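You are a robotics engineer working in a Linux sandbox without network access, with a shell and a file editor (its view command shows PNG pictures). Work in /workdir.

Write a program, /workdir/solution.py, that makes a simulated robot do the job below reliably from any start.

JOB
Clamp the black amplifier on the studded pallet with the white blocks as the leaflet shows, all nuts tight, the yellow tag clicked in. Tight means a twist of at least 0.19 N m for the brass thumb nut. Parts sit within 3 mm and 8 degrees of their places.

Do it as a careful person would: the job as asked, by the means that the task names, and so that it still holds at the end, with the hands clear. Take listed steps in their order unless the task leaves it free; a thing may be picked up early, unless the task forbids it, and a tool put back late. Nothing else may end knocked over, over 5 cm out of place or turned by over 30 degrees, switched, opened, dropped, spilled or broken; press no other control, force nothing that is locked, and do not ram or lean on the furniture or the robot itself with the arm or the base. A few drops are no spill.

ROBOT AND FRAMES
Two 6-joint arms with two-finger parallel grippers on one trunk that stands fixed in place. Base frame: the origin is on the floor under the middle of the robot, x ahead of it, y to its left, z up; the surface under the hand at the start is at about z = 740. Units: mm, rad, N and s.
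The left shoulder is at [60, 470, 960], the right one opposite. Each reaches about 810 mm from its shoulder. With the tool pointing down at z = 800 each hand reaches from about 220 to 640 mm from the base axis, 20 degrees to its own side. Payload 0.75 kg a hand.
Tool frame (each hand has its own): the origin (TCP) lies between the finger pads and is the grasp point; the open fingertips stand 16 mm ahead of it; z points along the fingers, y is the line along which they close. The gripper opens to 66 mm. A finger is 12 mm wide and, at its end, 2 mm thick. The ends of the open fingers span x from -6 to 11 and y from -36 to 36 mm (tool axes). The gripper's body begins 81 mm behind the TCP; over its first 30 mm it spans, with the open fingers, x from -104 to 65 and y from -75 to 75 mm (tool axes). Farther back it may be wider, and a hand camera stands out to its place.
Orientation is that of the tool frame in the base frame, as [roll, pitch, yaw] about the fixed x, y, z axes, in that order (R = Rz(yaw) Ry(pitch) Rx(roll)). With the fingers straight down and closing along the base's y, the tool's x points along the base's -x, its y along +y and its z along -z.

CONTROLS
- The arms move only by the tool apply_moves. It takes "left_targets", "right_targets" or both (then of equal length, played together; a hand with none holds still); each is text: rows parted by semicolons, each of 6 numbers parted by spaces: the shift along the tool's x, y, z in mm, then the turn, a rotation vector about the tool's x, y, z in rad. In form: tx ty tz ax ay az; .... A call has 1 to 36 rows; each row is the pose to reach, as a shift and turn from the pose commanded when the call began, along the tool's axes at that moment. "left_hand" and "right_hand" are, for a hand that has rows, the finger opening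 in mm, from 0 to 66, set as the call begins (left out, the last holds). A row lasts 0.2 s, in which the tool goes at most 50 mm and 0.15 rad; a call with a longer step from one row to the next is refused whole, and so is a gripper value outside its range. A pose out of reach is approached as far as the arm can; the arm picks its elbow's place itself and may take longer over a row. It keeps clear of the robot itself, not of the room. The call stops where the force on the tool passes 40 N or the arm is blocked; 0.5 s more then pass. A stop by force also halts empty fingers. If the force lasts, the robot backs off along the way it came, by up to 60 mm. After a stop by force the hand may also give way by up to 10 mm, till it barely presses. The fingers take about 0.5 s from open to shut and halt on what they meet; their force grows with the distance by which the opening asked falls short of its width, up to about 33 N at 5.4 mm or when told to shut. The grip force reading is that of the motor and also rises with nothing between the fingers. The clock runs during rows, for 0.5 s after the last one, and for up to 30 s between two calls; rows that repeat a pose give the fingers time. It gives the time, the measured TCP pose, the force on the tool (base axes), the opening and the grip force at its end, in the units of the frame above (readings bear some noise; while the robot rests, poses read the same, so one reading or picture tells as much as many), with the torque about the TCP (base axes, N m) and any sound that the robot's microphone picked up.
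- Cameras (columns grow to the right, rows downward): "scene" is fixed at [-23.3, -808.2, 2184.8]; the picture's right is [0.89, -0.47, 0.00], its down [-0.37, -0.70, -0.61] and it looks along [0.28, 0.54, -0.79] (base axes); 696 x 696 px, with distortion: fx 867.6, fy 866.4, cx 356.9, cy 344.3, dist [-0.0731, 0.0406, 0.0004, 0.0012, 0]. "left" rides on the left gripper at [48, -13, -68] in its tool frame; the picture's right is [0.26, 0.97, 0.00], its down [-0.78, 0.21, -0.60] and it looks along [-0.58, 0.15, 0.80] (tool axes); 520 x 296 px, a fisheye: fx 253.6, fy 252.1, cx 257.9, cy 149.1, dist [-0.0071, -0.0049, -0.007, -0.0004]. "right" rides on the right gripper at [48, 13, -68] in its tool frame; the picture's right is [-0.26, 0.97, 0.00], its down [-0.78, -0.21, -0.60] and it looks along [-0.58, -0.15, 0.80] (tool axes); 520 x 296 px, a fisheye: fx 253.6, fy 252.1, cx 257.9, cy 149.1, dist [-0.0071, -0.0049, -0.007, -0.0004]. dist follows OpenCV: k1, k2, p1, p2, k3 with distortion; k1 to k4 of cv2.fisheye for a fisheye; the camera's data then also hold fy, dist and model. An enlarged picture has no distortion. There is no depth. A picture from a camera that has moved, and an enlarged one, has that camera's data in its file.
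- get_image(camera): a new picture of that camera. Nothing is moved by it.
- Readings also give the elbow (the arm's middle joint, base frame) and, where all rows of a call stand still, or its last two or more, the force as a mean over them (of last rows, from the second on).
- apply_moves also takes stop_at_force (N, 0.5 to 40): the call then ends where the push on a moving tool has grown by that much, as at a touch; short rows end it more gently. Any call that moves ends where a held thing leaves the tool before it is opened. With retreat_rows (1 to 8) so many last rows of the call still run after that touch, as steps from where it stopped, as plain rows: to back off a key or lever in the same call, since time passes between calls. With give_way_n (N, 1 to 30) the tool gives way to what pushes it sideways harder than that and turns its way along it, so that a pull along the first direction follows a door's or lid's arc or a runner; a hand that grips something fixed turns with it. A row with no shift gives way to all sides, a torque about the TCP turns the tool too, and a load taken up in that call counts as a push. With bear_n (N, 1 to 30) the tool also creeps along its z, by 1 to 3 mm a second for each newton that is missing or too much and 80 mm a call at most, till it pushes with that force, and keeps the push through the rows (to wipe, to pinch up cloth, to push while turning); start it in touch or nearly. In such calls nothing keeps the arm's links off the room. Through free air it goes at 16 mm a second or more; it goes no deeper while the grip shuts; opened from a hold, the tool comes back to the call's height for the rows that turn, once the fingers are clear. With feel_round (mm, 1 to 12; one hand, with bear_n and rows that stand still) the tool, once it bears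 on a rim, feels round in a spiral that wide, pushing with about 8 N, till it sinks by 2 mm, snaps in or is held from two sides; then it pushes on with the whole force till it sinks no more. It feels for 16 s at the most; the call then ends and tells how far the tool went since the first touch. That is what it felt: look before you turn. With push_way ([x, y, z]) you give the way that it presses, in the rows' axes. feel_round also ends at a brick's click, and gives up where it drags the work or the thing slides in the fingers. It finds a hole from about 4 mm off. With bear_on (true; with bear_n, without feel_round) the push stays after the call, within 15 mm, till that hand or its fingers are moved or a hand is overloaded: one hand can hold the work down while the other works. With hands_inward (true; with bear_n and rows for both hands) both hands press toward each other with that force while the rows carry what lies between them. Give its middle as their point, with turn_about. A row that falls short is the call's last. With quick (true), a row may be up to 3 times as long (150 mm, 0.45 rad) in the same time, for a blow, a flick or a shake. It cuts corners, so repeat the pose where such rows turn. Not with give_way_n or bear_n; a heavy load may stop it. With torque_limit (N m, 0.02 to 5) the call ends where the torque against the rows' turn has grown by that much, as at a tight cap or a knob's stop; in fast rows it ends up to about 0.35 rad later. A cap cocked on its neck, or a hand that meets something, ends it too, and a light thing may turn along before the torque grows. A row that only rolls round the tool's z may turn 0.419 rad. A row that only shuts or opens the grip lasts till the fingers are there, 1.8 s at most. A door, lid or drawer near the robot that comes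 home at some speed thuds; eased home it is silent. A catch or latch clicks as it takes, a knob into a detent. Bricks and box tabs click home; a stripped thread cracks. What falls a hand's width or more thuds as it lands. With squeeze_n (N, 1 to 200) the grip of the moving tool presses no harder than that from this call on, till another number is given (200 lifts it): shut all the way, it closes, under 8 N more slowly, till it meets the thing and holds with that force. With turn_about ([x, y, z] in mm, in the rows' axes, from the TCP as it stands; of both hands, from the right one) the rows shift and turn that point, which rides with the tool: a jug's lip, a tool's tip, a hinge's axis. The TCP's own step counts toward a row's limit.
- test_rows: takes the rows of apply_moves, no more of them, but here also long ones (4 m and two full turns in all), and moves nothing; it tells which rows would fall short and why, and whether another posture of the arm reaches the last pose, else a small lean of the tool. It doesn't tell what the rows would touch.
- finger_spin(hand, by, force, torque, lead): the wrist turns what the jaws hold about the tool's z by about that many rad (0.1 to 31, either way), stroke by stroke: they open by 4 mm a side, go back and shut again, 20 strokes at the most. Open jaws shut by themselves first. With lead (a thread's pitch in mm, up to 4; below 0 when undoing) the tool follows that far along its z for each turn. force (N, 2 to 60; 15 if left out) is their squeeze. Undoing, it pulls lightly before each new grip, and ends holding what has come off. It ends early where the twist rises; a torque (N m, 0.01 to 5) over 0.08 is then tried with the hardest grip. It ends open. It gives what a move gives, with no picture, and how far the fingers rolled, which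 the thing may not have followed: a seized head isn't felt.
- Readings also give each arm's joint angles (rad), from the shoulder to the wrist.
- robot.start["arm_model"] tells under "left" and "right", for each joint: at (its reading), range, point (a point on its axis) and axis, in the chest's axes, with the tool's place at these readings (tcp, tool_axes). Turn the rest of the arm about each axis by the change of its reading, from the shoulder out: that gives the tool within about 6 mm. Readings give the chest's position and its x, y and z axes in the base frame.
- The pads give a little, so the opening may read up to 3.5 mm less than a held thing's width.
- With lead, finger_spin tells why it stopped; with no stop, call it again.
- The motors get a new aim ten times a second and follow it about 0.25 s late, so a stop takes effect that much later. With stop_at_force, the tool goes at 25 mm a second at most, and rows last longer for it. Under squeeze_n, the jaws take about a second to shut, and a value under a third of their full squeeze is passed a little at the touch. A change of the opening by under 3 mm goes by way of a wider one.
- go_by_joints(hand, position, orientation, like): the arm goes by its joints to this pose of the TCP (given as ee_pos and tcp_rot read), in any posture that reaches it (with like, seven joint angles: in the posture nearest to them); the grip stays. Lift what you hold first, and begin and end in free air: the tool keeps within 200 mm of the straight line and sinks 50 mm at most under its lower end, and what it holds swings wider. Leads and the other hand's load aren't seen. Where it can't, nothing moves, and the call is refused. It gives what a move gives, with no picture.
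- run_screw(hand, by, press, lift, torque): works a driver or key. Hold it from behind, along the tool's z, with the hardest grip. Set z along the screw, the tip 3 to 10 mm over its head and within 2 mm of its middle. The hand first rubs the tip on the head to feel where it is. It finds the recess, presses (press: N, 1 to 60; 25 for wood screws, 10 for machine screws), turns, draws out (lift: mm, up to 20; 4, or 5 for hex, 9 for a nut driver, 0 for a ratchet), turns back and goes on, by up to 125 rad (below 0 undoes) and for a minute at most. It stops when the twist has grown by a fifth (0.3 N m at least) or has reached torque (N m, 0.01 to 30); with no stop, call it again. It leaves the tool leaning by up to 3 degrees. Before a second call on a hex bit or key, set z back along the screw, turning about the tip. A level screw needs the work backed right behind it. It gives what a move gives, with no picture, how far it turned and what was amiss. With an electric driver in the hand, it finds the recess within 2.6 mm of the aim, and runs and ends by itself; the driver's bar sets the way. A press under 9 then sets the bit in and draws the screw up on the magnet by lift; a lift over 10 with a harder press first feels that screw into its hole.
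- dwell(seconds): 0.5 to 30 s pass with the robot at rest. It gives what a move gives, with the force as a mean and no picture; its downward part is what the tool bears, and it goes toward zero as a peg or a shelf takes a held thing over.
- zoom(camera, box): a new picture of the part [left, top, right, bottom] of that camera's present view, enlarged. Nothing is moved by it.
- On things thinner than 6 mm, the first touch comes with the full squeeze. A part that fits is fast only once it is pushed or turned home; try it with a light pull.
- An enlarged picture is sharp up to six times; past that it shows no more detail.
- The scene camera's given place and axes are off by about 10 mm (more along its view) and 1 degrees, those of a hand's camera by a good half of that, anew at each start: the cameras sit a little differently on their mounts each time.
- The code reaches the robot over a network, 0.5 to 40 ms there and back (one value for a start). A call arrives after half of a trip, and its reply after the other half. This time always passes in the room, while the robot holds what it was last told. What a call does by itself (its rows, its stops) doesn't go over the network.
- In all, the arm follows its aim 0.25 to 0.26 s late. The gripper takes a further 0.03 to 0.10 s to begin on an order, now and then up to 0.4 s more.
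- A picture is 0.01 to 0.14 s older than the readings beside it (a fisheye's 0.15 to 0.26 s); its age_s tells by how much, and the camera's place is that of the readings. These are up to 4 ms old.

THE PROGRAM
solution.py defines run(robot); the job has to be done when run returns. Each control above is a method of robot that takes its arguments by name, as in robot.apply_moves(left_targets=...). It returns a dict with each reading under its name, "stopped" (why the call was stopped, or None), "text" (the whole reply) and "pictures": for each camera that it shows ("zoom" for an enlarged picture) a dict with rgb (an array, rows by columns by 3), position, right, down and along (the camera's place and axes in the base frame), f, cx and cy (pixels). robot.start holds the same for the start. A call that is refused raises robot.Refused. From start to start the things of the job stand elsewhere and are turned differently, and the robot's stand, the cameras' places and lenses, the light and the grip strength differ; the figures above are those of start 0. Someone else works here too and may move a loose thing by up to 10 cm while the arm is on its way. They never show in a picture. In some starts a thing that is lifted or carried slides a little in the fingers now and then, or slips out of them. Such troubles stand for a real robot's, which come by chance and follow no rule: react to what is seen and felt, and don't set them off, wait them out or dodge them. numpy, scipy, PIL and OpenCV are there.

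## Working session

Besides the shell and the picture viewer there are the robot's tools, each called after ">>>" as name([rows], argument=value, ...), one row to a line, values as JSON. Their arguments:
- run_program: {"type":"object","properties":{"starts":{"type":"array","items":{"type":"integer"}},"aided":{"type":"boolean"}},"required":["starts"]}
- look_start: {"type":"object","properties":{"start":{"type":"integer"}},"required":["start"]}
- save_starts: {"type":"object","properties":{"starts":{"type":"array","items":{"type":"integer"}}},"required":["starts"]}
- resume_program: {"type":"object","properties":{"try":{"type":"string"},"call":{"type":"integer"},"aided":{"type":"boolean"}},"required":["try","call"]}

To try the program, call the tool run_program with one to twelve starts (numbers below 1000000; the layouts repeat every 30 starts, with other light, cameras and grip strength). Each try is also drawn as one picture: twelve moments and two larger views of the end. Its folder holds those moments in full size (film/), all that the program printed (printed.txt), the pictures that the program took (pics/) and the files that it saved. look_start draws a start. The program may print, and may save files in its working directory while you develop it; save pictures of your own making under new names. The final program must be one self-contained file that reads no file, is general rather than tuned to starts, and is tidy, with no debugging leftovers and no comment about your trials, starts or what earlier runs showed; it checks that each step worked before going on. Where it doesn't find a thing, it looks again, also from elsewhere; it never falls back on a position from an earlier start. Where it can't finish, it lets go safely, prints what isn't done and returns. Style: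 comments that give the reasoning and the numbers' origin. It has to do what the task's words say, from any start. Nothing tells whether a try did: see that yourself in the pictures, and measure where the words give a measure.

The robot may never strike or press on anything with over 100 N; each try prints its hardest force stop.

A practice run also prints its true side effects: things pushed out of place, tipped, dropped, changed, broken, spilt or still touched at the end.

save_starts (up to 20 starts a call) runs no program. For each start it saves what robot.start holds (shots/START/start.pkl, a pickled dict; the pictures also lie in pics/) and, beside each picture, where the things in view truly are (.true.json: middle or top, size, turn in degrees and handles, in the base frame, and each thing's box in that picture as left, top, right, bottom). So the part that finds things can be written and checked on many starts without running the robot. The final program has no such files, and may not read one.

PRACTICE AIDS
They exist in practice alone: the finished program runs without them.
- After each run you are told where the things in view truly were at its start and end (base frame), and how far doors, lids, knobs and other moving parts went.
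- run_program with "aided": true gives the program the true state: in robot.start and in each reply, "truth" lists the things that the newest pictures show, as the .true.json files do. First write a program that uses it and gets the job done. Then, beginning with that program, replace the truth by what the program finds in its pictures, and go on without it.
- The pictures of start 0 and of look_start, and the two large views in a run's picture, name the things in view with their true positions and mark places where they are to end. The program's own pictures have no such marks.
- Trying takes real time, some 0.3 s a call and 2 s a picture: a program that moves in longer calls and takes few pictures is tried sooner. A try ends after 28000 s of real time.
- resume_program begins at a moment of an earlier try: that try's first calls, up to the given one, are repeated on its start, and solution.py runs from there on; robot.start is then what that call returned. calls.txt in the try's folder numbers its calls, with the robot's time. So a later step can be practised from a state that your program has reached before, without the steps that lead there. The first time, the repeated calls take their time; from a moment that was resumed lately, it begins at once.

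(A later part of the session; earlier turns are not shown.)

```bash
cd /workdir; cat src/20_vision.py src/25_fingers.py
```

```text
# ---------------------------------------------------------------------------
# Pictures, and fitting a shape's edges to them.
# ---------------------------------------------------------------------------

def sample(image, pixels):
    """Bilinear values of an image at an n x m array of pixels."""
    return cv2.remap(image, pixels.astype(np.float32), None, cv2.INTER_LINEAR,
                     borderMode=cv2.BORDER_REPLICATE)


class Picture:
    """A picture with its lens model. Points are in the camera's frame."""

    def __init__(self, data, green=None):
        self.rgb, self.green = np.asarray(data["rgb"]), green           # green: the table's colour
        self.size = np.array(self.rgb.shape[1::-1])
        self.focal = np.array([data["f"], data.get("fy", data["f"])])
        self.centre = np.array([data["cx"], data["cy"]])
        self.lens = data.get("model")
        self.dist = np.array(data.get("dist", ()), float)
        axes = np.array([data["right"], data["down"], data["along"]]).T
        self.pose = pose(data["position"], Rotation.from_matrix(axes).as_matrix())
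        # Square roots of the colours: shadows then count less and noise is even.
        r, g, b = np.sqrt(self.rgb.astype(np.float32)).transpose(2, 0, 1)
        self.channels = cv2.GaussianBlur(np.dstack([(r + g + b) / 3, (r + g) / 2 - b]), (0, 0), 0.6)
        # Where the picture shows the room; a fisheye has black corners.
        self.open = np.ones(self.rgb.shape[:2], np.uint8)
        if self.lens == "fisheye":
            rays = self.rays(np.dstack(np.meshgrid(*map(np.arange, self.size))))
            self.open[rays[..., 2] < np.cos(1.0)] = 0
        self._gradients = {}

    def _bend(self, angle):
        return angle * (1 + sum(k * angle ** (2 * i + 2) for i, k in enumerate(self.dist)))

    def _distort(self, xy):
        k1, k2, p1, p2, k3 = self.dist
        x, y = xy[..., 0], xy[..., 1]
        r2 = np.minimum(x * x + y * y, 1)
        scale = 1 + r2 * (k1 + r2 * (k2 + r2 * k3))
        return np.stack([x * scale + 2 * p1 * x * y + p2 * (r2 + 2 * x * x),
                         y * scale + 2 * p2 * x * y + p1 * (r2 + 2 * y * y)], -1)

    def project(self, points):
        if self.lens == "fisheye":
            radius = norm(points[..., :2], axis=-1) + 1e-9
            angle = np.arctan2(radius, points[..., 2])
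            bent = self._bend(np.minimum(angle, 1.3)) + np.maximum(angle - 1.3, 0)
            xy = points[..., :2] * (bent / radius)[..., None]
        else:
            xy = points[..., :2] / np.maximum(points[..., 2:], 1e-3)
            if self.lens:
                xy = self._distort(xy)
        return xy * self.focal + self.centre

    def rays(self, pixels):
        seen = (np.asarray(pixels, float) - self.centre) / self.focal
        if self.lens == "fisheye":
            radius = norm(seen, axis=-1) + 1e-9
            angle = radius.copy()
            for _ in range(4):
                angle += radius - self._bend(np.minimum(angle, 1.3))
            return np.concatenate([seen * (np.sin(angle) / radius)[..., None], np.cos(angle)[..., None]], -1)
        xy = seen.copy()
        for _ in range(4 if self.lens else 0):
            xy += seen - self._distort(xy)
        rays = np.concatenate([xy, np.ones_like(xy[..., :1])], -1)
        return rays / norm(rays, axis=-1)[..., None]

    def shows(self, pixels, margin=3):
        inside = ((pixels > margin) & (pixels < self.size - 1 - margin)).all(-1)
        index = np.clip(np.rint(pixels), 0, self.size - 1).astype(int)
        return inside & (self.open[index[..., 1], index[..., 0]] > 0)

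    def gradients(self, blur):
        """Both channels' slopes along x and y, scaled to the height of a step."""
        if blur not in self._gradients:
            image = cv2.GaussianBlur(self.channels, (0, 0), blur)
            dy, dx = np.gradient(image, axis=(0, 1))
            self._gradients[blur] = np.dstack([dx, dy]) * np.float32(2.5 * np.hypot(blur, 0.9))
        return self._gradients[blur]


class Fit:
    """A shape's pose in the camera's frame, its covariance, and how well it matches."""

    def __init__(self, T, covariance, matched, visible):
        self.T, self.covariance, self.matched, self.visible = T, covariance, matched, visible
        self.share = matched / max(visible, 1)
        self.merit = matched - 1.5 * (visible - matched)    # for choosing between stances
        # Mostly over 0.8 of the edges match where the thing is, and under 0.5 elsewhere.
        self.good, self.sure = (self.share > limit and matched > 25 for limit in (0.62, 0.78))


def edge_pixels(picture, shape, T, screens):
    """The shape's visible edge points: pixel, normal, slope by a step of T, channel, sign.

    screens are (shape, pose in the camera's frame) of things that may hide it.
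    """
    rows = shape.edges(inv(T)[:3, 3])
    points = apply(T, rows[:, :3])
    pixel = picture.project(points)
    keep = picture.shows(pixel) & (points[:, 2] > 10)
    for other, place in screens:
        back = inv(place)
        keep[keep] = ~other.hides(apply(back, points[keep]), back[:3, 3], grow=1.5)
    rows, points, pixel = rows[keep], points[keep], pixel[keep]
    by_shift = np.stack([picture.project(points + 0.01 * T[:3, i]) - pixel for i in range(3)], -1) / 0.01
    slope = np.concatenate([by_shift, np.cross(rows[:, None, :3], by_shift)], -1)
    tangent = np.einsum("nij,nj->ni", by_shift, rows[:, 3:6])
    normal = tangent[:, ::-1] * (1, -1) / (norm(tangent, axis=1)[:, None] + 1e-9)
    normal *= np.sign(np.einsum("ni,nij,nj->n", normal, by_shift, rows[:, 6:9]))[:, None]
    return pixel, normal, slope, rows[:, 9].astype(int), rows[:, 10]


def signed(values, channel, sign):
    """From both channels' slopes (n x m x 2) the one that tells; sign 0 takes any."""
    own = np.where(channel[:, None] == LIGHT, values[..., 0], values[..., 1]) * sign[:, None]
    return np.where(sign[:, None] == 0, np.hypot(values[..., 0], 1.5 * values[..., 1]), own)


def search(picture, shape, T, covariance, screens=()):
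    """Roughly the pose, within the covariance, at which most edges lie on edges.

    Random steps are scored on a blurred picture; the best of them give the
    spread and the blur of the next round.
    """
    random = np.random.default_rng(0)
    for _ in range(7):
        pixel, normal, slope, channel, sign = edge_pixels(picture, shape, T, screens)
        if len(pixel) < 12:
            break
        use = slice(None, None, 1 + len(pixel) // 160)
        pixel, normal, slope, channel, sign = pixel[use], normal[use], slope[use], channel[use], sign[use]
        reach = np.sqrt(np.einsum("ni,nij,jk,nlk,nl->n", normal, slope, covariance, slope, normal,
                                  optimize=True).mean())
        if reach < 1.2:
            break
        steps = random.multivariate_normal(np.zeros(6), covariance, 900, method="eigh")
        steps[0] = 0
        found = sample(picture.gradients(1 if reach < 4 else 2 if reach < 8 else 4),
                       pixel[:, None] + (slope @ steps.T).transpose(0, 2, 1))
        across = found[..., :2] * normal[:, None, :1] + found[..., 2:] * normal[:, None, 1:]
        strength = np.maximum(signed(across, channel, sign), 0)
        best = steps[np.argsort(-(strength / (strength + 1.5)).sum(0))[:20]]
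        middle = best[:4].mean(0)
        covariance = 0.7 * (best - middle).T @ (best - middle) / len(best) + 0.05 * covariance
        T = T @ motion(middle)
    return T


def refine(picture, shape, T, expected, covariance, screens=(), radii=(6, 4, 3, 2)):
    """Least squares on the distances to the nearest fitting edges, with a prior."""
    prior = inv(covariance)
    information, matched, visible = prior, 0, 0
    for radius in radii:
        pixel, normal, slope, channel, sign = edge_pixels(picture, shape, T, screens)
        visible = len(pixel)
        if visible < 12:
            return Fit(T, covariance, 0, visible)
        offsets = np.arange(-radius - 1, radius + 1.1, 0.5)
        profile = sample(picture.channels, pixel[:, None] + offsets[:, None] * normal[:, None])
        rise = signed(profile[:, 2:] - profile[:, :-2], channel, sign)
        before, here, after = rise[:, :-2], rise[:, 1:-1], rise[:, 2:]
        peak = (here >= before) & (here > after) & (here > 0.12)         # the grain stays below this
        place = offsets[2:-2] + 0.25 * (before - after) / np.minimum(before - 2 * here + after, -1e-6)
        # A weak ripple beside a strong edge comes from the camera's sharpening.
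        merit = np.where(peak & (here > 0.25 * here.max(1, keepdims=True)), here / (np.abs(here) + 0.4), 0)
        along = np.einsum("ni,nij->nj", normal, slope)
        off_prior, step, rows = step_of(inv(expected) @ T), np.zeros(6), np.arange(visible)
        for scale in (0.5 * radius, 0.35 * radius, 0.25 * radius):
            miss = place - (along @ step)[:, None]
            weight = merit / (1 + (miss / scale) ** 2) ** 2
            best = weight.argmax(1)
            # Neighbouring points err together, so each is trusted to 1 px only.
            weight = weight[rows, best]
            information = prior + (along.T * weight) @ along
            step = np.linalg.solve(information, along.T @ (weight * place[rows, best]) - prior @ off_prior)
        # An edge matches within a pixel, or within the 0.4 mm to which the shapes are known.
        matched = int(((abs(miss[rows, best]) < np.maximum(1, 0.4 * norm(along[:, :3], axis=1))) & (weight > 0)).sum())
        T = T @ motion(step)
    return Fit(T, inv(information), matched, visible)


def locate(picture, shape, expected, covariance, screens=()):
    """Fit the shape near where it is expected; the covariance is in its own frame."""
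    def worth(fit):
        off = step_of(inv(expected) @ fit.T)
        return fit.share - 0.003 * off @ inv(covariance) @ off

    return max((refine(picture, shape, T, expected, covariance, screens)
                for T in (expected, search(picture, shape, expected, covariance, screens))), key=worth)


# ---------------------------------------------------------------------------
# The hand's shape.
# ---------------------------------------------------------------------------

OPEN, FINGER_TIP = 66.0, 16.0
PAD = 3.0               # the fingertips' middle, along the tool's x


class Fingers:
    """Both fingers at an opening, in the tool's frame (measured in the hand's pictures).

    Each is a wedge: 9.8 mm wide and 2 mm thick at its tip, and growing from there.
    """

    def __init__(self, opening):
        self.inner = opening / 2 + 0.1

    def section(self, back):
        """Low and high x, inner and outer |y| at so many mm behind the tip."""
        return -1.9 - 0.355 * back, 7.9 + 0.2 * back, self.inner + 0.1 * back, self.inner + 2.06 + 0.437 * back

    def edges(self, eye):
        """Their outline, in the form of Shape.edges."""
        rows = []
        for s in (1, -1):
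            def corner(back, i, j):
                section = self.section(back)
                return np.array([section[i], s * section[j], FINGER_TIP - back])
            for a, b, inward in ((corner(0, 0, 2) + (1.5, 0, 0), corner(0, 1, 2) - (1.5, 0, 0), (0, 0, -1)),
                                 (corner(2, 0, 2), corner(45, 0, 2), (1, 0, 0)),
                                 (corner(2, 1, 3), corner(30, 1, 3), (0, -s, 0))):
                rows += [[*point, *(b - a) / norm(b - a), *inward, LIGHT, -1] for point in np.linspace(a, b, 14)]
        return np.array(rows)

    def mask(self, picture, eye):
        """Strike the fingers and their knuckles from the picture's open part."""
        for s in (1, -1):
            for backs in zip(range(0, 70, 10), range(10, 80, 10)):
                corners = []
                for back in backs:
                    x0, x1, y0, y1 = self.section(back)
                    knuckle = np.clip(back - 30, 0, 14)
                    corners += [(x, s * y, FINGER_TIP + 0.5 - back) for x in np.linspace(x0 - 0.6, x1 + 0.6, 3)
                                for y in np.linspace(y0 - 0.6, y1 + 0.6 + 1.6 * knuckle, 4)]
                points = apply(inv(eye), corners)
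                points[:, 2] = np.maximum(points[:, 2], 5)
                cv2.fillConvexPoly(picture.open, cv2.convexHull(picture.project(points).astype(np.int32)), 0)


def balls(low, high, radius=16.0):
    """Balls (x, y, z, radius) that fill a box and stand some mm out of it."""
    low, high = np.array(low) + 8, np.array(high) - 8
    lines = [np.linspace(a, b, int((b - a) / 20) + 2) for a, b in zip(low, high)]
    return [(*centre, radius) for centre in itertools.product(*lines)]


# The gripper behind its fingers, as seen in the scene camera: rail, motor, the
# bracket on one side, the camera on the other, and the wrist.
GRIPPER = np.array(balls((-28, -77, -103), (25, 77, -68)) + balls((-45, -35, -135), (20, 35, -100))
                   + [(x, y, z, 18) for x, z in np.linspace((-45, -103), (-105, -135), 5) for y in (12, -12)]
                   + [(48, y, -68, 14) for y in (13, -13)] + [(0, 0, z, 40) for z in (-150, -175, -200)])


@functools.lru_cache
def hand_balls(opening):
    fingers = []
    for back in (0, 3, 6, 10, 14, 19, 24, 30, 37, 45, 54, 64):
        x0, x1, y0, y1 = Fingers(opening).section(back)
        fingers += [(x, s * y, FINGER_TIP - back, 0.06 * back) for x in np.linspace(x0, x1, 3 + back // 12)
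                    for y in np.linspace(y0, y1 + (6 if back > 40 else 0), 2 + back // 25) for s in (1, -1)]
    return np.vstack([fingers, GRIPPER])


def moved_balls(T, some):
    return np.c_[apply(T, some[:, :3]), some[:, 3]]


def backed(T, distance):
    """The tool drawn back along its fingers."""
    return shifted(T, -distance * T[:3, 2])
```

```bash
cd /workdir; cat src/30_arm.py src/35_calibration.py src/40_parts.py
```

```text
# ---------------------------------------------------------------------------
# An arm: its geometry, its hidden errors, and moving it in spite of friction.
# ---------------------------------------------------------------------------

# Link lengths and the elbow's offset angle, from robot.start["arm_model"].
UPPER_ARM, FOREARM, HAND, BEND = 305.86, 300.0, 199.75, 0.196
# The joints' ranges less a margin. The elbow is kept from stretching fully
# and the wrist from lining up with the forearm, where control gets poor.
JOINT_LOW = np.array([-2.9, -1.7, BEND + 0.26, -2.0, 0.25, -2.9])
JOINT_HIGH = np.array([2.9, 1.19, 2.9, 2.0, 2.1, 2.9])
# How far each joint's aim must lead before friction lets it move (measured).
DEAD_BAND = np.array([5, 12, 7, 1, 1, 5]) * 1e-3
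# The joints' stiffness in N mm per rad (measured by pressing on the pallet).
STIFFNESS = np.array([165, 165, 110, 16, 16, 15]) * 1e3


class Trouble(Exception):
    """A step didn't go as it should have."""


def forward(shoulder, q):
    base = rot_z(q[0])
    upper, fore = base @ rot_y(q[1] + BEND), base @ rot_y(q[1] + q[2])
    R = fore @ rot_z(q[3]) @ rot_y(q[4]) @ rot_z(q[5])
    return pose(shoulder + UPPER_ARM * upper[:, 2] + FOREARM * fore[:, 2] + HAND * R[:, 2], R)


def inverse(shoulder, T):
    """The elbow-up joints for one pose or many; out of reach, the elbow comes out straight."""
    x, y, z = np.moveaxis(T[..., :3, 3] - HAND * T[..., :3, 2] - shoulder, -1, 0)
    span, turn, slope = np.sqrt(x * x + y * y + z * z), np.arctan2(y, x), np.arctan2(np.hypot(x, y), z)
    near, far = (np.arccos(np.minimum(1, (a * a + span * span - b * b) / (2 * a * span)))
                 for a, b in ((UPPER_ARM, FOREARM), (FOREARM, UPPER_ARM)))
    c, s, cp, sp = (v[..., None] for v in (np.cos(turn), np.sin(turn), np.cos(slope + far), np.sin(slope + far)))
    out, side, up = c * T[..., 0, :3] + s * T[..., 1, :3], c * T[..., 1, :3] - s * T[..., 0, :3], T[..., 2, :3]
    under, along = cp * out - sp * up, sp * out + cp * up               # the tool's axes, seen by the forearm
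    return np.stack([turn, slope - near - BEND, near + far + BEND, np.arctan2(side[..., 2], under[..., 2]),
                     np.arccos(np.clip(along[..., 2], -1, 1)), np.arctan2(along[..., 1], -along[..., 0])], -1)


def pointing(position, heading, lean=0.0, roll=0.0):
    """A tool that points down, leans towards the heading, and is rolled about its own z."""
    return pose(position, rot_z(heading) @ rot_y(np.pi - lean) @ rot_z(roll))


class Arm:
    """Poses given to and by an arm are true ones: its known errors are taken out."""

    def __init__(self, robot, name):
        self.robot, self.name = robot, name
        self.side = 1 if name == "left" else -1
        self.shoulder = np.array([60.0, 470.0 * self.side, 960.0])
        # Six joint offsets, then the step by which the camera is off its mount.
        self.errors = np.zeros(12)
        self.mount = pose((47.55, -12.6 * self.side, -67.6), Rotation.from_euler(
            "ZXZ", (-90 - 14.83 * self.side, 36.64, 180), degrees=True).as_matrix())
        self.mirror = np.array([-self.side, 1, 1, -self.side, 1, -self.side])
        self.heard = False                                  # a snap, since a part was last taken
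        self.read(robot.start)
        self.aim, self.aim_known = self.q.copy(), False
        self.green = None                                   # the table's colour in its camera
        self.load, self.hold = None, None                   # the part it holds, and its pose in the tool

    def read(self, reply):
        self.reply = reply
        self.q = np.delete(reply[self.name + "_joint angles"], 2) * self.mirror
        self.opening = reply[self.name + "_gripper_width"]
        self.twist = reply[self.name + "_ft_torque"][2]
        return self.listen(reply)

    def listen(self, reply):
        self.heard |= "snap" in reply["text"] or "click" in reply["text"]
        return reply

    def tool(self, q=None, errors=None):
        errors = self.errors if errors is None else errors
        return forward(self.shoulder, (self.q if q is None else q) + errors[:6])

    def eye(self, errors=None):
        """The camera's pose in the tool's frame."""
        return self.mount @ motion((self.errors if errors is None else errors)[6:])

    def joints(self, T):
        return wrap(inverse(self.shoulder, T) - self.errors[:6])

    def strain(self, T):
        """How awkward tool poses are: 0 when easy, about 1 when poor, infinite out of reach."""
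        q = self.joints(T)
        elbow = q[..., 2] + min(self.errors[2], 0)
        fits = (q > JOINT_LOW).all(-1) & (q < JOINT_HIGH).all(-1) & (elbow > JOINT_LOW[2])
        lean = np.arccos(np.clip(-T[..., 2, 2], -1, 1))
        return np.where(fits, (lean / 0.8) ** 2 + np.maximum(0.75 - elbow, 0) ** 2 * 10
                        + 0.3 * (q[..., 5] / 2.9) ** 4 + 0.1 * q[..., 3] ** 2, np.inf)

    def reaches(self, T):
        return np.isfinite(self.strain(T))

    def nearest(self, T):
        """T, drawn towards the shoulder as far as it takes to reach it."""
        inward = -rot_z(self.heading(T[:3, 3] - HAND * T[:3, 2]))[:, 0]
        return next((shifted(T, d * inward) for d in range(0, 200, 2) if self.reaches(shifted(T, d * inward))), T)

    def heading(self, point):
        return np.arctan2(point[1] - self.shoulder[1], point[0] - self.shoulder[0])

    def radius(self, point):
        return norm(np.asarray(point)[:2] - self.shoulder[:2])

    def sag(self, q):
        """How far the soft joints hang below their aim (measured; it grows with the reach)."""
        radius = self.radius(forward(self.shoulder, q)[:3, 3])
        return np.array([0, 0.042, 0.016, 0, 0, 0]) * radius * 1e-3

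    def play(self, aims, opening=None, **options):
        """Send rows that take the joints' aims through the given values."""
        for first in range(0, len(aims), 36):
            part = aims[first:first + 36]
            back = inv(forward(self.shoulder, self.aim))
            rows = [" ".join(f"{v:.5f}" for v in step_of(back @ forward(self.shoulder, q))) for q in part]
            arguments = {self.name + "_targets": ";".join(rows), **options}
            if opening is not None:
                arguments[self.name + "_hand"] = float(np.clip(opening, 0, OPEN))
            reply = self.read(self.robot.apply_moves(**arguments))
            self.aim = part[-1]
            log("play", self.name, self.aim, self.q, options, {k: v for k, v in reply.items() if k not in ("pictures", "truth")})
            if reply["stopped"] or "bear_n" in options or "out of reach" in reply["text"]:
                self.lose_aim("torque_limit" in options)
                if reply["stopped"] and not options.keys() & {"bear_n", "torque_limit"}:
                    raise Trouble(f"the {self.name} arm was stopped: {reply['stopped']}")
                break
        return reply

    def lose_aim(self, leans):
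        """The robot has changed its aim by itself: to where the joints are, so that the arm
        leans on what it holds, or, after a push, to where it barely presses."""
        self.aim, self.aim_known = self.q - (0 if leans else self.sag(self.q)), False

    def set_aim(self):
        """Rows are relative, so a lost aim is set anew, in free air, by an absolute move."""
        if not self.aim_known:
            T = forward(self.shoulder, self.aim)
            try:
                self.read(self.robot.go_by_joints(
                    hand=self.name, position=T[:3, 3].tolist(),
                    orientation=Rotation.from_matrix(T[:3, :3]).as_euler("xyz").tolist(),
                    like=np.insert(self.aim * self.mirror, 2, 0).tolist()))
                self.aim_known = True
            except self.robot.Refused:
                pass

    def line(self, start, end, step):
        """Aims along a straight line; the joints lead the turn, so it keeps to their ranges."""
        a, b = forward(self.shoulder, start), forward(self.shoulder, end)
        turn = abs(end - start)
        count = int(max(norm(b[:3, 3] - a[:3, 3]) / step, turn[:5].max() / 0.1,
                        (turn[3:].sum() + turn[0] + abs((end - start)[1:3].sum())) / 0.115)) + 1
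        aims = []
        for s in np.arange(1, count) / count:
            between = start + s * (end - start)
            T = pose(a[:3, 3] + s * (b[:3, 3] - a[:3, 3]), forward(self.shoulder, between)[:3, :3])
            q = inverse(self.shoulder, T)
            aims.append(q if q[2] > BEND + 0.1 and abs(q - between).max() < 1 else between)
        return aims + [end]

    def go(self, *poses, step=32.0, rest=1, **options):
        """Go through the poses. Each joint's aim leads it by what its friction takes."""
        path = [self.q]
        for T in poses:                                     # a corner is given twice, or it would be cut
            path += path[1:][-1:] + self.line(path[-1], self.joints(T), step)
        lead = np.clip(self.aim + self.sag(self.q) - self.q, -0.8 * DEAD_BAND, 0.8 * DEAD_BAND)
        aims = []
        for before, q in zip(path, path[1:]):
            lead = np.clip(lead + 12 * (q - before), -0.8 * DEAD_BAND, 0.8 * DEAD_BAND)
            aims.append(q - self.sag(q) + lead)
        return self.play(self.line(self.aim, aims[0], 48) + aims[1:] + aims[-1:] * rest, **options)

    def miss(self, T):
        """How far the tool is from T, as a step in the base's axes."""
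        now = self.tool()
        return np.r_[T[:3, 3] - now[:3, 3], Rotation.from_matrix(T[:3, :3] @ now[:3, :3].T).as_rotvec()]

    def settle(self, T, within=0.8, tries=4):
        """Come to T closely: each joint that is off gets an aim just past its dead band."""
        q = self.joints(T)
        for _ in range(tries):
            miss = self.miss(T)
            if norm(miss[:2]) < within and abs(miss[2]) < 2 * within and norm(miss[3:]) < 0.012:
                break
            off = q - self.q
            lead = q - self.sag(q) + 0.8 * DEAD_BAND * np.sign(off)
            further = self.aim + 0.7 * off
            aim = np.where(off > 0, np.maximum(lead, further), np.minimum(lead, further))
            aim = np.where(abs(off) > np.array([0.6, 0.6, 0.8, 1.5, 1.5, 3]) * 1e-3, aim, self.aim)
            self.play(self.line(self.aim, aim, 30) + [aim] * 2)

    def relax(self):
        """Take the aim back to where the tool is, so that it won't jump when it is let go."""
        self.go(self.tool())

    def press(self, force):
        """Press down from where the tool is. Aiming lower would also push sideways, as the
        joints differ in stiffness, so each joint leads by what its own torque needs."""
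        levers = [forward(self.shoulder, self.q + step)[2, 3] - forward(self.shoulder, self.q)[2, 3]
                  for step in 1e-5 * np.eye(6)]
        return self.play([self.q - self.sag(self.q) - force * np.array(levers) / 1e-5 / STIFFNESS] * 3)

    def roll(self, angle, step=0.4, rest=1, **options):
        """Turn the wrist's last joint alone to this angle."""
        angles = np.linspace(self.aim[5], angle, int(abs(angle - self.aim[5]) / step) + 2)[1:]
        return self.play([np.r_[self.aim[:5], a] for a in (*angles, *[angle] * rest)], **options)

    def grip(self, opening):
        return self.play([self.aim] * 4, opening)

    def look(self, box=None, masked=True):
        """A picture, or an enlarged part of it, with the fingers masked out."""
        if box is None:
            reply = self.robot.get_image(camera=self.name)
        else:
            reply = self.robot.zoom(camera=self.name, box=box)
        picture = Picture(self.listen(reply)["pictures"][self.name if box is None else "zoom"], self.green)
        log("look", self.name, self.q, self.errors, self.opening, reply["pictures"][self.name if box is None else "zoom"], self.green, reply.get("truth"))
        picture.pose = self.tool() @ self.eye()
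        if masked:
            Fingers(self.opening).mask(picture, self.eye())
        return picture


# ---------------------------------------------------------------------------
# Calibration. The hands truly lie up to 6 degrees from where they are read.
# Joint offsets and a misplaced camera explain that, and views of the pallet
# and of the fingers tell both.
# ---------------------------------------------------------------------------

TABLE = 740.0
PALLET, CLOSE_UP = pallet_shape(), [130, 10, 410, 290]


def solve(residuals, x, rounds=4):
    """Gauss-Newton; gives the solution and its covariance."""
    for _ in range(rounds):
        r = residuals(x)
        J = np.array([residuals(x + step) - r for step in 1e-5 * np.eye(len(x))]).T / 1e-5
        covariance = inv(J.T @ J)
        x = x - covariance @ J.T @ r
    return x, covariance


def whitener(covariance):
    return inv(np.linalg.cholesky(covariance))


class Calibration:
    """The unknowns are both arms' errors and the pallet's x, y, z and yaw."""

    def __init__(self, arms, pallet):
        self.arms, self.views = arms, []
        self.x = self.first = np.r_[np.zeros(24), pallet[:3, 3], yaw_of(pallet)]
        arm = np.r_[np.full(6, 2 * DEG), np.full(3, 3.0), np.full(3, 0.7 * DEG)]
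        self.deviation = np.r_[arm, arm, 25, 25, 1.5, 4 * DEG]
        self.covariance = np.diag(self.deviation ** 2)

    def predict(self, x, arm, q):
        """The pallet (or, without joints, the tool) in the frame of the arm's camera."""
        errors = x[:24].reshape(2, 12)[self.arms.index(arm)]
        if q is None:
            return inv(arm.eye(errors))
        return inv(arm.tool(q, errors) @ arm.eye(errors)) @ flat(*x[24:])

    def residuals(self, x):
        parts = [W @ step_of(back @ self.predict(x, arm, q)) for arm, q, back, W in self.views]
        # A view that fits far worse than it should counts less and less.
        return np.concatenate([(x - self.first) / self.deviation]
                              + [r / (1 + r @ r / 40) ** 0.25 for r in parts])

    def add(self, arm, q, fit, slack):
        self.views.append((arm, q, inv(fit.T), whitener(fit.covariance + carried(inv(fit.T), slack))))
        self.x, self.covariance = solve(self.residuals, self.x)
        for arm, errors in zip(self.arms, self.x[:24].reshape(2, 12)):
            arm.errors = errors

    def doubt(self, arm):
        """Covariance of the pallet's pose as the arm's camera will see it."""
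        back = inv(self.predict(self.x, arm, arm.q))
        J = np.array([step_of(back @ self.predict(self.x + step, arm, arm.q))
                      for step in 1e-5 * np.eye(len(self.x))]).T / 1e-5
        return J @ self.covariance @ J.T

    def view_pallet(self, arm):
        picture = arm.look()
        fit = locate(picture, PALLET, self.predict(self.x, arm, arm.q), 2 * self.doubt(arm) + spread(1.5, 0.4))
        good = fit.share > 0.6 and fit.matched > 60
        if good:
            self.add(arm, arm.q, fit, spread(0.4, 0.1))
        log("calview", arm.name, fit.matched, fit.visible)
        return good

    def view_fingers(self, arm):
        picture = arm.look(CLOSE_UP, masked=False)
        fit = locate(picture, Fingers(arm.opening), inv(arm.mount), carried(arm.mount, spread(3, 1)))
        if fit.share > 0.7:
            self.add(arm, None, fit, spread(0.2, 0.1))
        log("calfinger", arm.name, fit.matched, fit.visible)
        return fit.share > 0.7

    def tour(self, arm):
        """Views from above the pallet in which each joint takes different angles; gives how many were good."""
        before = len(self.views)
        for along, height, turn, lean, roll in ((-150, 220, 0, 0, 0), (-60, 110, 0, 0, 0), (-30, 100, 0, 0, 1.3),
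                                                (0, 100, 0, 0, 2.5), (0, 100, 0.9, 0.4, 0), (20, 100, 0, 0.5, 0),
                                                (0, 100, -0.9, 0.4, 0), (0, 100, 0, 0, -2.5), (-30, 100, 0, 0, -1.3),
                                                (-170, 100, 0, 0, 0)):
            pallet = flat(*self.x[24:])
            heading = arm.heading(pallet[:3, 3])
            for radius in np.arange(arm.radius(pallet[:3, 3]) + along, 200, -10):
                place = arm.shoulder + radius * rot_z(heading)[:, 0]
                T = pointing((*place[:2], TABLE + PLATE + height), heading + turn, lean, roll)
                if arm.reaches(shifted(T, 15 * rot_z(heading)[:, 0])):
                    arm.go(T, rest=2)
                    if along == -60:
                        self.view_fingers(arm)
                    self.view_pallet(arm)
                    break
        return len(self.views) - before


# ---------------------------------------------------------------------------
# The kinds of parts: how each may be held, and where it belongs.
# ---------------------------------------------------------------------------

GREEN, WHITE, BLACK, BLUE, GOLD, GREY = range(1, 7)     # the classes of a pixel's colour
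ACROSS_X, ACROSS_Y = rot_z(np.pi / 2), np.eye(3)
TURNS = np.array([flat(0, 0, 0, a) for a in np.arange(24) * np.pi / 12])


def stances(shape, is_round):
    """The poses in which a shape lies still on a level ground, the upright one first:
    on those faces of its hull that have its centre of mass well above them."""
    ring = [(np.cos(a), np.sin(a)) for a in np.arange(0.5, 24) * np.pi / 12]
    corners = np.array([corner for box in shape.boxes for corner in itertools.product(*box.T)]
                       + [(x + r * c, y + r * s, z) for x, y, r, *ends in shape.cylinders for c, s in ring for z in ends])
    inside = np.random.default_rng(0).uniform(corners.min(0), corners.max(0), (20000, 3))
    centre = inside[shape.distance(inside) < 0].mean(0)
    faces = np.unique(ConvexHull(corners).equations.round(3) + 0.0, axis=0)
    found = [np.eye(4)]
    for *down, offset in faces:
        foot = centre - (centre @ down + offset) * np.array(down)
        if (faces[:, :3] @ foot + faces[:, 3]).max() < 0.05 and not any(
                abs(T[2, 2] + down[2]) < 0.1 if is_round else T[2, :3] @ down < -0.99 for T in found):
            R = Rotation.align_vectors([-UP], [down])[0].as_matrix()
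            found.append(pose((0, 0, -offset) - (R @ centre) * (1, 1, 0), R))
    return found


# A way to hold a part: the closing axis, the width there, the middle of the faces that are
# held, how far past that the fingertips go along the part's x, y and z, what the planner is
# charged for a second-best hold, and by how many degrees the jaws are set askew.
Hold = collections.namedtuple("Hold", "way width middle depth toll skew", defaults=(0, 0))


def or_askew(hold):
    """A part that no square grasp reaches is taken askew, if only to bring it to a better place."""
    return [hold] + [hold._replace(toll=1.5 + abs(skew) / 20, skew=skew) for skew in (-28, -14, 14, 28)]


class Kind:
    """Each hold gives grasps (tool poses in the part's frame) all round its closing axis.

    entry is how far above its seat the part first meets the pin, stud or wall that
    guides it, places are its seats in the pallet's frame, and view is the angle from
    its z (degrees) under which the hand's camera measures it best.
    """

    def __init__(self, name, shape, colour, holds, entry=0.0, places=(), view=35, is_round=False):
        self.name, self.shape, self.colour = name, shape, colour
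        self.entry, self.places, self.is_round = entry, places, is_round
        self.spins = TURNS if is_round else TURNS[:1]       # turns that make no difference
        rows = []
        for hold, pitch, flip in itertools.product(holds, np.arange(48) * np.pi / 24, (0, np.pi)):
            R = rot_z(hold.skew * DEG) @ hold.way @ rot_y(pitch) @ rot_z(flip)
            grasp = pose(hold.middle + hold.depth * R[:, 2], R) @ pose((-PAD, 0, -FINGER_TIP))
            # Held askew by the edges of the 10 mm pads, the part is wider by this much.
            slant = (hold.width + 10 * np.sin(abs(hold.skew) * DEG)) / np.cos(hold.skew * DEG) - hold.width
            hand = moved_balls(grasp, hand_balls(round(hold.width + slant + 10)))
            if (shape.distance(hand[:, :3]) - hand[:, 3]).min() > 1:
                rows.append((grasp, hold.width, slant, hold.toll))
        self.grasps, self.widths, self.slants, self.tolls = map(np.array, zip(*rows))
        # The camera looks at the fingertips from 35 degrees beside the tool's z.
        self.blindness = (np.arccos(self.grasps[:, 2, :3] @ rot_y(-35 * DEG) @ -UP) / DEG - view) ** 2 / 2000
        self.stances = stances(shape, is_round)
        self.points = shape.samples[::1 + len(shape.samples) // 150, :3]
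        self.middle = (self.points.min(0) + self.points.max(0)) / 2
        self.radius = norm(self.points - self.middle, axis=1).max()


# The holds with a toll of 1 are for parts that have fallen over.
REST = Kind("blue rest", rest_shape(), BLUE,
            [*or_askew(Hold(ACROSS_X, 32, (0, 0, 6.3), (0, 4, 3.5))), Hold(ACROSS_X, 32, (0, 0, 5), (0, 2, 2), 1),
             *(Hold(ACROSS_Y, 8, (0, y, 14), (2, 0, 2), 0.3) for y in (32, -32))],      # by a cheek
            PIN_TOP, [flat(68, 0, 0), flat(-68, 0, 0, np.pi)])
AMPLIFIER = Kind("amplifier", amplifier_shape(), BLACK, [Hold(ACROSS_Y, 54, (0, 0, 15), (4, 0, 7))],
                 10.0, [flat(0, 0, REST_SEAT)], view=20)
BLOCK = Kind("white block", block_shape(), WHITE,
             [Hold(ACROSS_X, 42, (0, -7.8, 9.5), (0, 2, 4.5)), *or_askew(Hold(ACROSS_Y, 26, (0, 0, 13.5), (4, 0, 1.5))),
              Hold(ACROSS_X, 42, (0, -4, 9), (0, 2, 2), 1)],
             STUD_TOP, [flat(x, y, 0, np.pi * (y > 0)) @ flat(0, -BLOCK_HOLE, 0) for x, y in STUDS])
# A nut slides onto its stud's plain end till it meets the thread, 7 mm above the block.
NUT = Kind("thumb nut", nut_shape(), GOLD,
           [Hold(ACROSS_Y, 24.5, (0, 0, 24), (2.5, 0, 4)), Hold(ACROSS_Y, 12, (0, 0, 9), (2, 0, 2), 1)],
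           7.5, [flat(x, y, STUD_TOP - 7.5) for x, y in STUDS], view=45, is_round=True)
TAG = Kind("yellow tag", tag_shape(), GOLD,
           [Hold(ACROSS_Y, 26, (0, 0, 11.5), (2.5, 0, 2.5)), Hold(ACROSS_Y, 26, (0, 0, 7.5), (2.5, 0, 2), 1)],
           RING_TOP, [flat(*RING, 0)], is_round=True)
STUD = Kind("stud", stud_shape(), GREY, [Hold(ACROSS_Y, 6, (0, 0, 25), (2, 0, 4))], is_round=True)
STEPS = [REST, AMPLIFIER, BLOCK, NUT, TAG]              # in the leaflet's order


class Part:
    """A loose part has a pose of its own; a fitted one has a place on the pallet."""

    def __init__(self, kind, T, place=None):
        self.kind, self.T, self.place = kind, T, place
        self.done = kind not in (NUT, TAG)                  # these two have to be made fast as well
        self.seated = False                                 # a nut that has been run down to its block

    def middle(self):
        return apply(self.T, self.kind.middle)
```

```bash
cd /workdir; cat src/50_room.py src/55_route.py
```

```text
# ---------------------------------------------------------------------------
# What is where, and which moves keep clear of it.
# ---------------------------------------------------------------------------

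# The board that the robot stands behind (its edge was found with test_rows).
BODY = Shape([[(-400, -900, 0), (198, 900, 838)]])


def link_balls(arm, T):
    """The upper arm and the forearm, with the motor near its end, for the tool at T."""
    q = inverse(arm.shoulder, T)
    elbow = arm.shoulder + UPPER_ARM * (rot_z(q[0]) @ rot_y(q[1] + BEND))[:, 2]
    wrist = T[:3, 3] - HAND * T[:3, 2]
    return np.r_[np.c_[np.linspace(arm.shoulder, elbow, 10), np.full(10, 45)],
                 np.c_[np.linspace(elbow, wrist, 13), [45] * 4 + [32] * 5 + [48] * 3 + [40]]]


class Room:
    """The table, the pallet, the parts and the furniture, as far as they are known."""

    def __init__(self, arms):
        self.arms, self.parts = arms, []
        self.table, self.pallet, self.pallet_lost = TABLE, None, False
        self.front = self.right = self.left = None          # the table's edges
        self.shelf = self.leaflet = None                    # each a shape and its pose
        self.lost_at = None                                 # where a part was last seen
        self.glimpses = []                                  # the strange patches of the last search

    def set_table(self, front, right, left):
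        self.front, self.right, self.left = front, right, left
        # A shelf's post stands against the table's right edge, 230 mm behind its front;
        # the shelf's boards lie well above and well below the table's top.
        self.shelf = (Shape([[(228, -40, -700), (272, 0, 1200)], [(228, -900, 235), (1000, 0, 1200)]]),
                      flat(front, right, self.table))

    def set_leaflet(self, foot):
        """foot lies in the middle of its front edge; it is 420 mm wide and leans back by 35 degrees."""
        self.leaflet = Shape([[(0, -210, -150), (200, 210, 320)]]), foot @ pose(rotation=rot_y(35 * DEG))

    def furniture(self):
        return [thing for thing in ((BODY, np.eye(4)), self.shelf, self.leaflet) if thing]

    def set_pallet(self, T):
        self.pallet, self.pallet_lost = flat(*T[:2, 3], self.table + PLATE, yaw_of(T)), False
        for part in self.parts:
            if part.place is not None:
                part.T = self.pallet @ part.place

    def on_table(self, point):
        shape, T = self.leaflet
        return (point[0] > self.front and self.right < point[1] < self.left
                and shape.distance(apply(inv(T), point + 30 * UP)) > 0)

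    def ground(self, point):
        """The height at which a loose thing lies at this place."""
        x, y, _ = apply(inv(self.pallet), point)
        if self.fitted(AMPLIFIER) and AMPLIFIER.shape.distance((x, y, AMP_TOP - 5)) < 0:
            return self.table + PLATE + REST_SEAT + AMP_TOP
        return self.table + PLATE * (PALLET.distance((x, y, -5)) < 0)

    def laid(self, kind, T, on_ground=True):
        """T, made to lie level in the nearest of the kind's stances, unless it is perched on something."""
        if kind.is_round and abs(T[2, 2]) < 0.9:
            T = T @ flat(0, 0, 0, np.arctan2(T[2, 1], T[2, 0]))
        stance = max(kind.stances, key=lambda stance: stance[2, :3] @ T[2, :3])
        level, ground = T @ inv(stance), self.ground(apply(T, kind.middle))
        if tilt_of(level) > 6 * DEG or level[2, 3] > ground + 7:
            return T
        return flat(*level[:2, 3], ground if on_ground else level[2, 3], yaw_of(level)) @ stance

    def add(self, part):
        if part:
            self.parts.append(part)

    def drop(self, part):
        self.parts = [other for other in self.parts if other is not part]

    def lose(self, part):
        self.drop(part)
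        self.lost_at = part.middle()

    def missing(self):
        """The kinds of which too few are known."""
        known = [part.kind for part in self.parts + [arm.load for arm in self.arms if arm.load]]
        return [kind for kind in STEPS if known.count(kind) < len(kind.places)]

    def unexplained(self):
        """Where something of a missing part's colour was glimpsed."""
        colours, places = [kind.colour for kind in self.missing()], []
        for patch in self.glimpses:
            known = places + [part.middle() for part in self.parts if part.kind.colour == patch.kind.colour]
            if patch.kind.colour in colours and all(norm(patch.place - other) > 12 + patch.kind.radius for other in known):
                places.append(patch.place)
        return places

    def free_places(self, kind):
        return [place for place in kind.places
                if all(norm(place[:2, 3] - part.place[:2, 3]) > 10 for part in self.fitted(kind))]

    def loose(self, kind=None):
        return [part for part in self.parts if part.place is None and kind in (None, part.kind)]

    def fitted(self, kind=None):
        return [part for part in self.parts if part.place is not None and kind in (None, part.kind)]

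    def things(self, without=None):
        return [(PALLET, self.pallet)] + [(part.kind.shape, part.T) for part in self.parts if part is not without]

    def gap(self, some, without=None, extra=()):
        """The least room that the balls leave, less the margin that each kind of obstacle needs."""
        points, radii = some[:, :3], some[:, 3]
        height = points[:, 2] - radii - self.table
        gaps = [height.min() + 1]
        gaps += [(shape.distance(apply(inv(T), points)) - radii).min() - 10 for shape, T in self.furniture()]
        low = height < 100                                  # nothing on the table is taller
        for shape, T in self.things(without) + list(extra):
            near = low & (norm(points - T[:3, 3], axis=1) - radii < shape.extent + 20)
            if near.any():
                gaps.append((shape.distance(apply(inv(T), points[near])) - radii[near]).min())
        return min(gaps)

    def arm_gap(self, arm, T, hand, without=None, extra=()):
        """The same for an arm, given its hand's balls. The robot keeps the hand off its
        body by the pose that it reads, so that pose has to be clear too."""
        read = moved_balls(forward(arm.shoulder, arm.joints(T)), hand)
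        return min(self.gap(np.r_[moved_balls(T, hand), link_balls(arm, T)], without, extra),
                   (BODY.distance(read[:, :3]) - read[:, 3]).min() - 4)

    def roomy_opening(self, arm, T, width, part, at, need):
        """The widest opening at which the hand can come to T round the part, lying at at, and go again."""
        for spare in (16, 10):
            opening = min(round(width + spare), OPEN)
            if all(self.arm_gap(arm, U, hand_balls(opening), part, [(part.kind.shape, at)]) > need
                   for U in (T, backed(T, 10), backed(T, 25), backed(T, 50), lifted(T, 15), lifted(T, 40))):
                return opening
        return None

    def free_spots(self, part, keep_free=()):
        """Level places where the part may wait, with room for the fingers round it."""
        radius = part.kind.radius
        grid = itertools.product(np.arange(self.front + radius + 15, 640, 30),
                                 np.arange(self.right + radius + 15, self.left - radius - 15, 30))
        spots = np.array([(x, y, self.table) for x, y in grid])
        spots = spots[PALLET.distance(apply(inv(self.pallet), spots)) > radius + 12]
        if radius < 45 and not keep_free:
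            spots = np.r_[spots, apply(self.pallet, [(x, y, 0) for x in (-108, 108) for y in (-90, -45, 0, 45, 90)]
                                       + [(x, y, 0) for x in (-60, 0, 60) for y in (-85, 85)])]
        posts = [(Shape(cylinders=PALLET.cylinders), self.pallet)]
        for shape, T in posts + self.things(part)[1:] + self.furniture() + list(keep_free):
            spots = spots[shape.distance(apply(inv(T), spots + 5 * UP)) > radius + 12]
        for place in self.unexplained():
            spots = spots[norm(spots - place, axis=1) > radius + 55]
        return spots


# ---------------------------------------------------------------------------
# Planning. Many parts lie where only a leaning hand gets at them, or beyond
# the arm that can fit them; those are put down on the way and taken anew.
# ---------------------------------------------------------------------------

Move = collections.namedtuple("Move", "part arm grasp width slant openings target is_last cost")
REGRASP = 1.5           # putting a part down on the way counts as much as this strain


def strains(room, kind, poses):
    """The strain by arm, pose of the part, spin and grasp."""
    spun = poses[:, None] @ kind.spins
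    table = np.full((len(room.arms), *spun.shape[:2], len(kind.grasps)), np.inf, np.float32)
    rise = np.einsum("isj,gjk->isgk", spun[..., 2, :], kind.grasps)    # of the tool's axes, and its height
    # The jaws close level, unless the part is perched, and the hand comes from above.
    askew = abs(rise[..., 1])
    i, s, g = np.nonzero((askew < 0.2 + askew.min((1, 2), keepdims=True).clip(0, 0.4)) & (rise[..., 2] < -0.55))
    hand, floors = np.r_[hand_balls(30)[:12], GRIPPER], (poses[:, 2, :3] @ kind.points.T).min(1) + poses[:, 2, 3]
    is_high = (rise[i, s, g, :3] @ hand[:, :3].T - hand[:, 3]).min(1, initial=99) + rise[i, s, g, 3] > floors[i]
    i, s, g = i[is_high], s[is_high], g[is_high]
    for a, arm in enumerate(room.arms):
        table[a, i, s, g] = arm.strain(spun[i, s] @ kind.grasps[g])
    return table


def cheapest_chain(room, parts, goals, waits, need, barred):
    """The first move of the least awkward way from one of the parts to one of the goals.

    Costs come from the reach alone; clearance is checked only along the cheapest
    way, and a grasp that fails is struck out.
    """
    kind = parts[0].kind
    poses = np.array([part.T for part in parts] + list(goals) + list(waits))
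    first, ends = len(parts), len(parts) + len(goals)
    table, openings = strains(room, kind, poses), {}
    # Fitting needs a steady hand, a good view and a square grasp.
    table[:, first:ends] = 3 * table[:, first:ends] + np.where(kind.slants > 0, np.inf, kind.blindness)
    table += kind.tolls / 2                                 # it counts at both ends of a move
    for a, i, s, g in np.argwhere(np.isfinite(table[:, :first])):
        table[a, i, s, g] += 2 * REGRASP * barred(room.arms[a], parts[i], kind.spins[s] @ kind.grasps[g])
    # A part that waits on the pallet may be in the way there, and is seen less well.
    pause = np.array([REGRASP * (1.5 if room.ground(T[:3, 3]) > room.table else 1) for T in waits])
    used = np.nonzero(np.isfinite(table).any((0, 1, 2)))[0]
    cost = table.min(2)[..., used]
    for _ in range(400 if len(used) else 0):
        to_go = np.full(len(poses), np.inf, np.float32)
        to_go[first:ends] = 0
        for _ in range(4 if len(waits) else 0):
            held = (cost + to_go[:, None]).min(1)
            to_go[ends:] = (cost[:, ends:] + held[:, None]).min((0, 2)) + pause
        held = (cost + to_go[:, None]).min(1)
        total = cost[:, :first] + held[:, None]
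        if not np.isfinite(total.min()):
            break
        a, i, g = np.unravel_index(total.argmin(), total.shape)
        part, chain = parts[i], []
        while True:
            j = (cost[a, :, g] + to_go).argmin()
            chain += [(a, n, table[a, n, :, used[g]].argmin(), used[g]) for n in (i, j)]
            if j < ends:
                break
            i, (a, g) = j, np.unravel_index((cost[:, j] + held).argmin(), held.shape)
        for a, i, s, g in chain:
            if (a, i, s, g) not in openings:
                openings[a, i, s, g] = room.roomy_opening(room.arms[a], poses[i] @ kind.spins[s] @ kind.grasps[g],
                                                          kind.widths[g] + kind.slants[g], part, poses[i], need)
            if openings[a, i, s, g] is None:
                table[a, i, s, g] = np.inf
                cost[a, i] = table[a, i].min(0)[used]
        if all(openings[link] for link in chain):
            (a, _, take, g), (_, j, put, _) = chain[:2]
            return Move(part, room.arms[a], kind.spins[take] @ kind.grasps[g], kind.widths[g], kind.slants[g],
                        [openings[link] for link in chain[:2]], poses[j] @ kind.spins[put] @ inv(kind.spins[take]),
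                        j < ends, total.min())
    return None


def lying_at(kind, stances, spots):
    """Poses of a part at the spots, in the stances and at every twelfth of a turn."""
    return [shifted(turn @ stance, spot) for stance in stances for spot in spots
            for turn in (TURNS[:1] if kind.is_round and abs(stance[2, 2]) > 0.99 else TURNS[::2])]


def plan(room, parts, goals, barred=lambda *_: False):
    """The next move that brings one of the parts (of one kind) towards one of the goals."""
    kind = parts[0].kind
    stances = kind.stances if any(tilt_of(part.T) > 20 * DEG for part in parts) else kind.stances[:1]
    for need in (2.2, 1.0):
        move = cheapest_chain(room, parts, goals, [], need, barred)
        if move is None or move.cost > REGRASP + 0.3:
            spots = room.free_spots(parts[0] if len(parts) == 1 else Part(kind, None))
            # The spots that both arms reach best, on the pallet and off it, and some for either arm.
            far = np.array([[arm.radius(spot) for spot in spots] for arm in room.arms])
            chosen = [np.argsort(far.max(0))[:8], np.argsort(far.max(0) + 50 * (spots[:, 2] - room.table))[:14],
                      *np.argsort(abs(far - 450) + 0.5 * far[::-1], axis=1)[:, :6]]
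            # A fallen part has many stances to be tried, so it gets fewer spots.
            chosen = np.unique(np.concatenate([some[::min(len(stances), 3)] for some in chosen]))
            waits = lying_at(kind, stances, spots[chosen])
            move = cheapest_chain(room, parts, goals, waits, need, barred)
        if move:
            return move
    return None


def raised(arm, T, some, level):
    """T lifted till the balls are above the level, and drawn in if the arm needs that."""
    some = moved_balls(T, some)
    return arm.nearest(lifted(T, max(0, level - (some[:, 2] - some[:, 3]).min())))


def route(room, arm, goal, opening):
    """Poses that lead up, across and down to the goal. A load is carried as low as
    is safe, in case it slips. Where the straight way is barred, the hand goes by
    way of a place in front of the robot and turns there."""
    some = hand_balls(opening) if arm.load is None else np.r_[
        hand_balls(round(arm.opening)), np.pad(apply(arm.hold, arm.load.kind.points), ((0, 0), (0, 1)))]

    def gap(a, b):
        poses = [arm.tool(q) for q in arm.line(arm.joints(a), arm.joints(b), 15)]
        return min(room.arm_gap(arm, T, some) for T in poses)

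    start, options = arm.tool(), []
    hub = (330, 130 * arm.side, room.table)
    turns = [pointing(hub, arm.heading(hub), 0, np.clip(arm.joints(T)[5], -2.8, 2.8)) for T in (start, goal)]
    # A moving tool strays by some 10 mm; at the ends only the room that is there can be asked for.
    first, last = (min(gap(T, T), 12) - 2 for T in (start, goal))
    for via, height in itertools.product(([], turns), (45, 62, 82, 130) if arm.load else (85, 130)):
        poses = [raised(arm, T, some, room.table + height) for T in (start, *via, goal)]
        spare = min(gap(start, poses[0]) - first, gap(poses[-1], goal) - last,
                    *(gap(a, b) - 12 for a, b in zip(poses, poses[1:])))
        options.append((spare, poses + [goal]))
        if spare >= 0:
            break
    spare, poses = max(options, key=lambda option: option[0])
    log("route", arm.name, spare, len(options), poses)
    if spare < -12:
        raise Trouble(f"the {arm.name} hand has no free way")
    return poses
```

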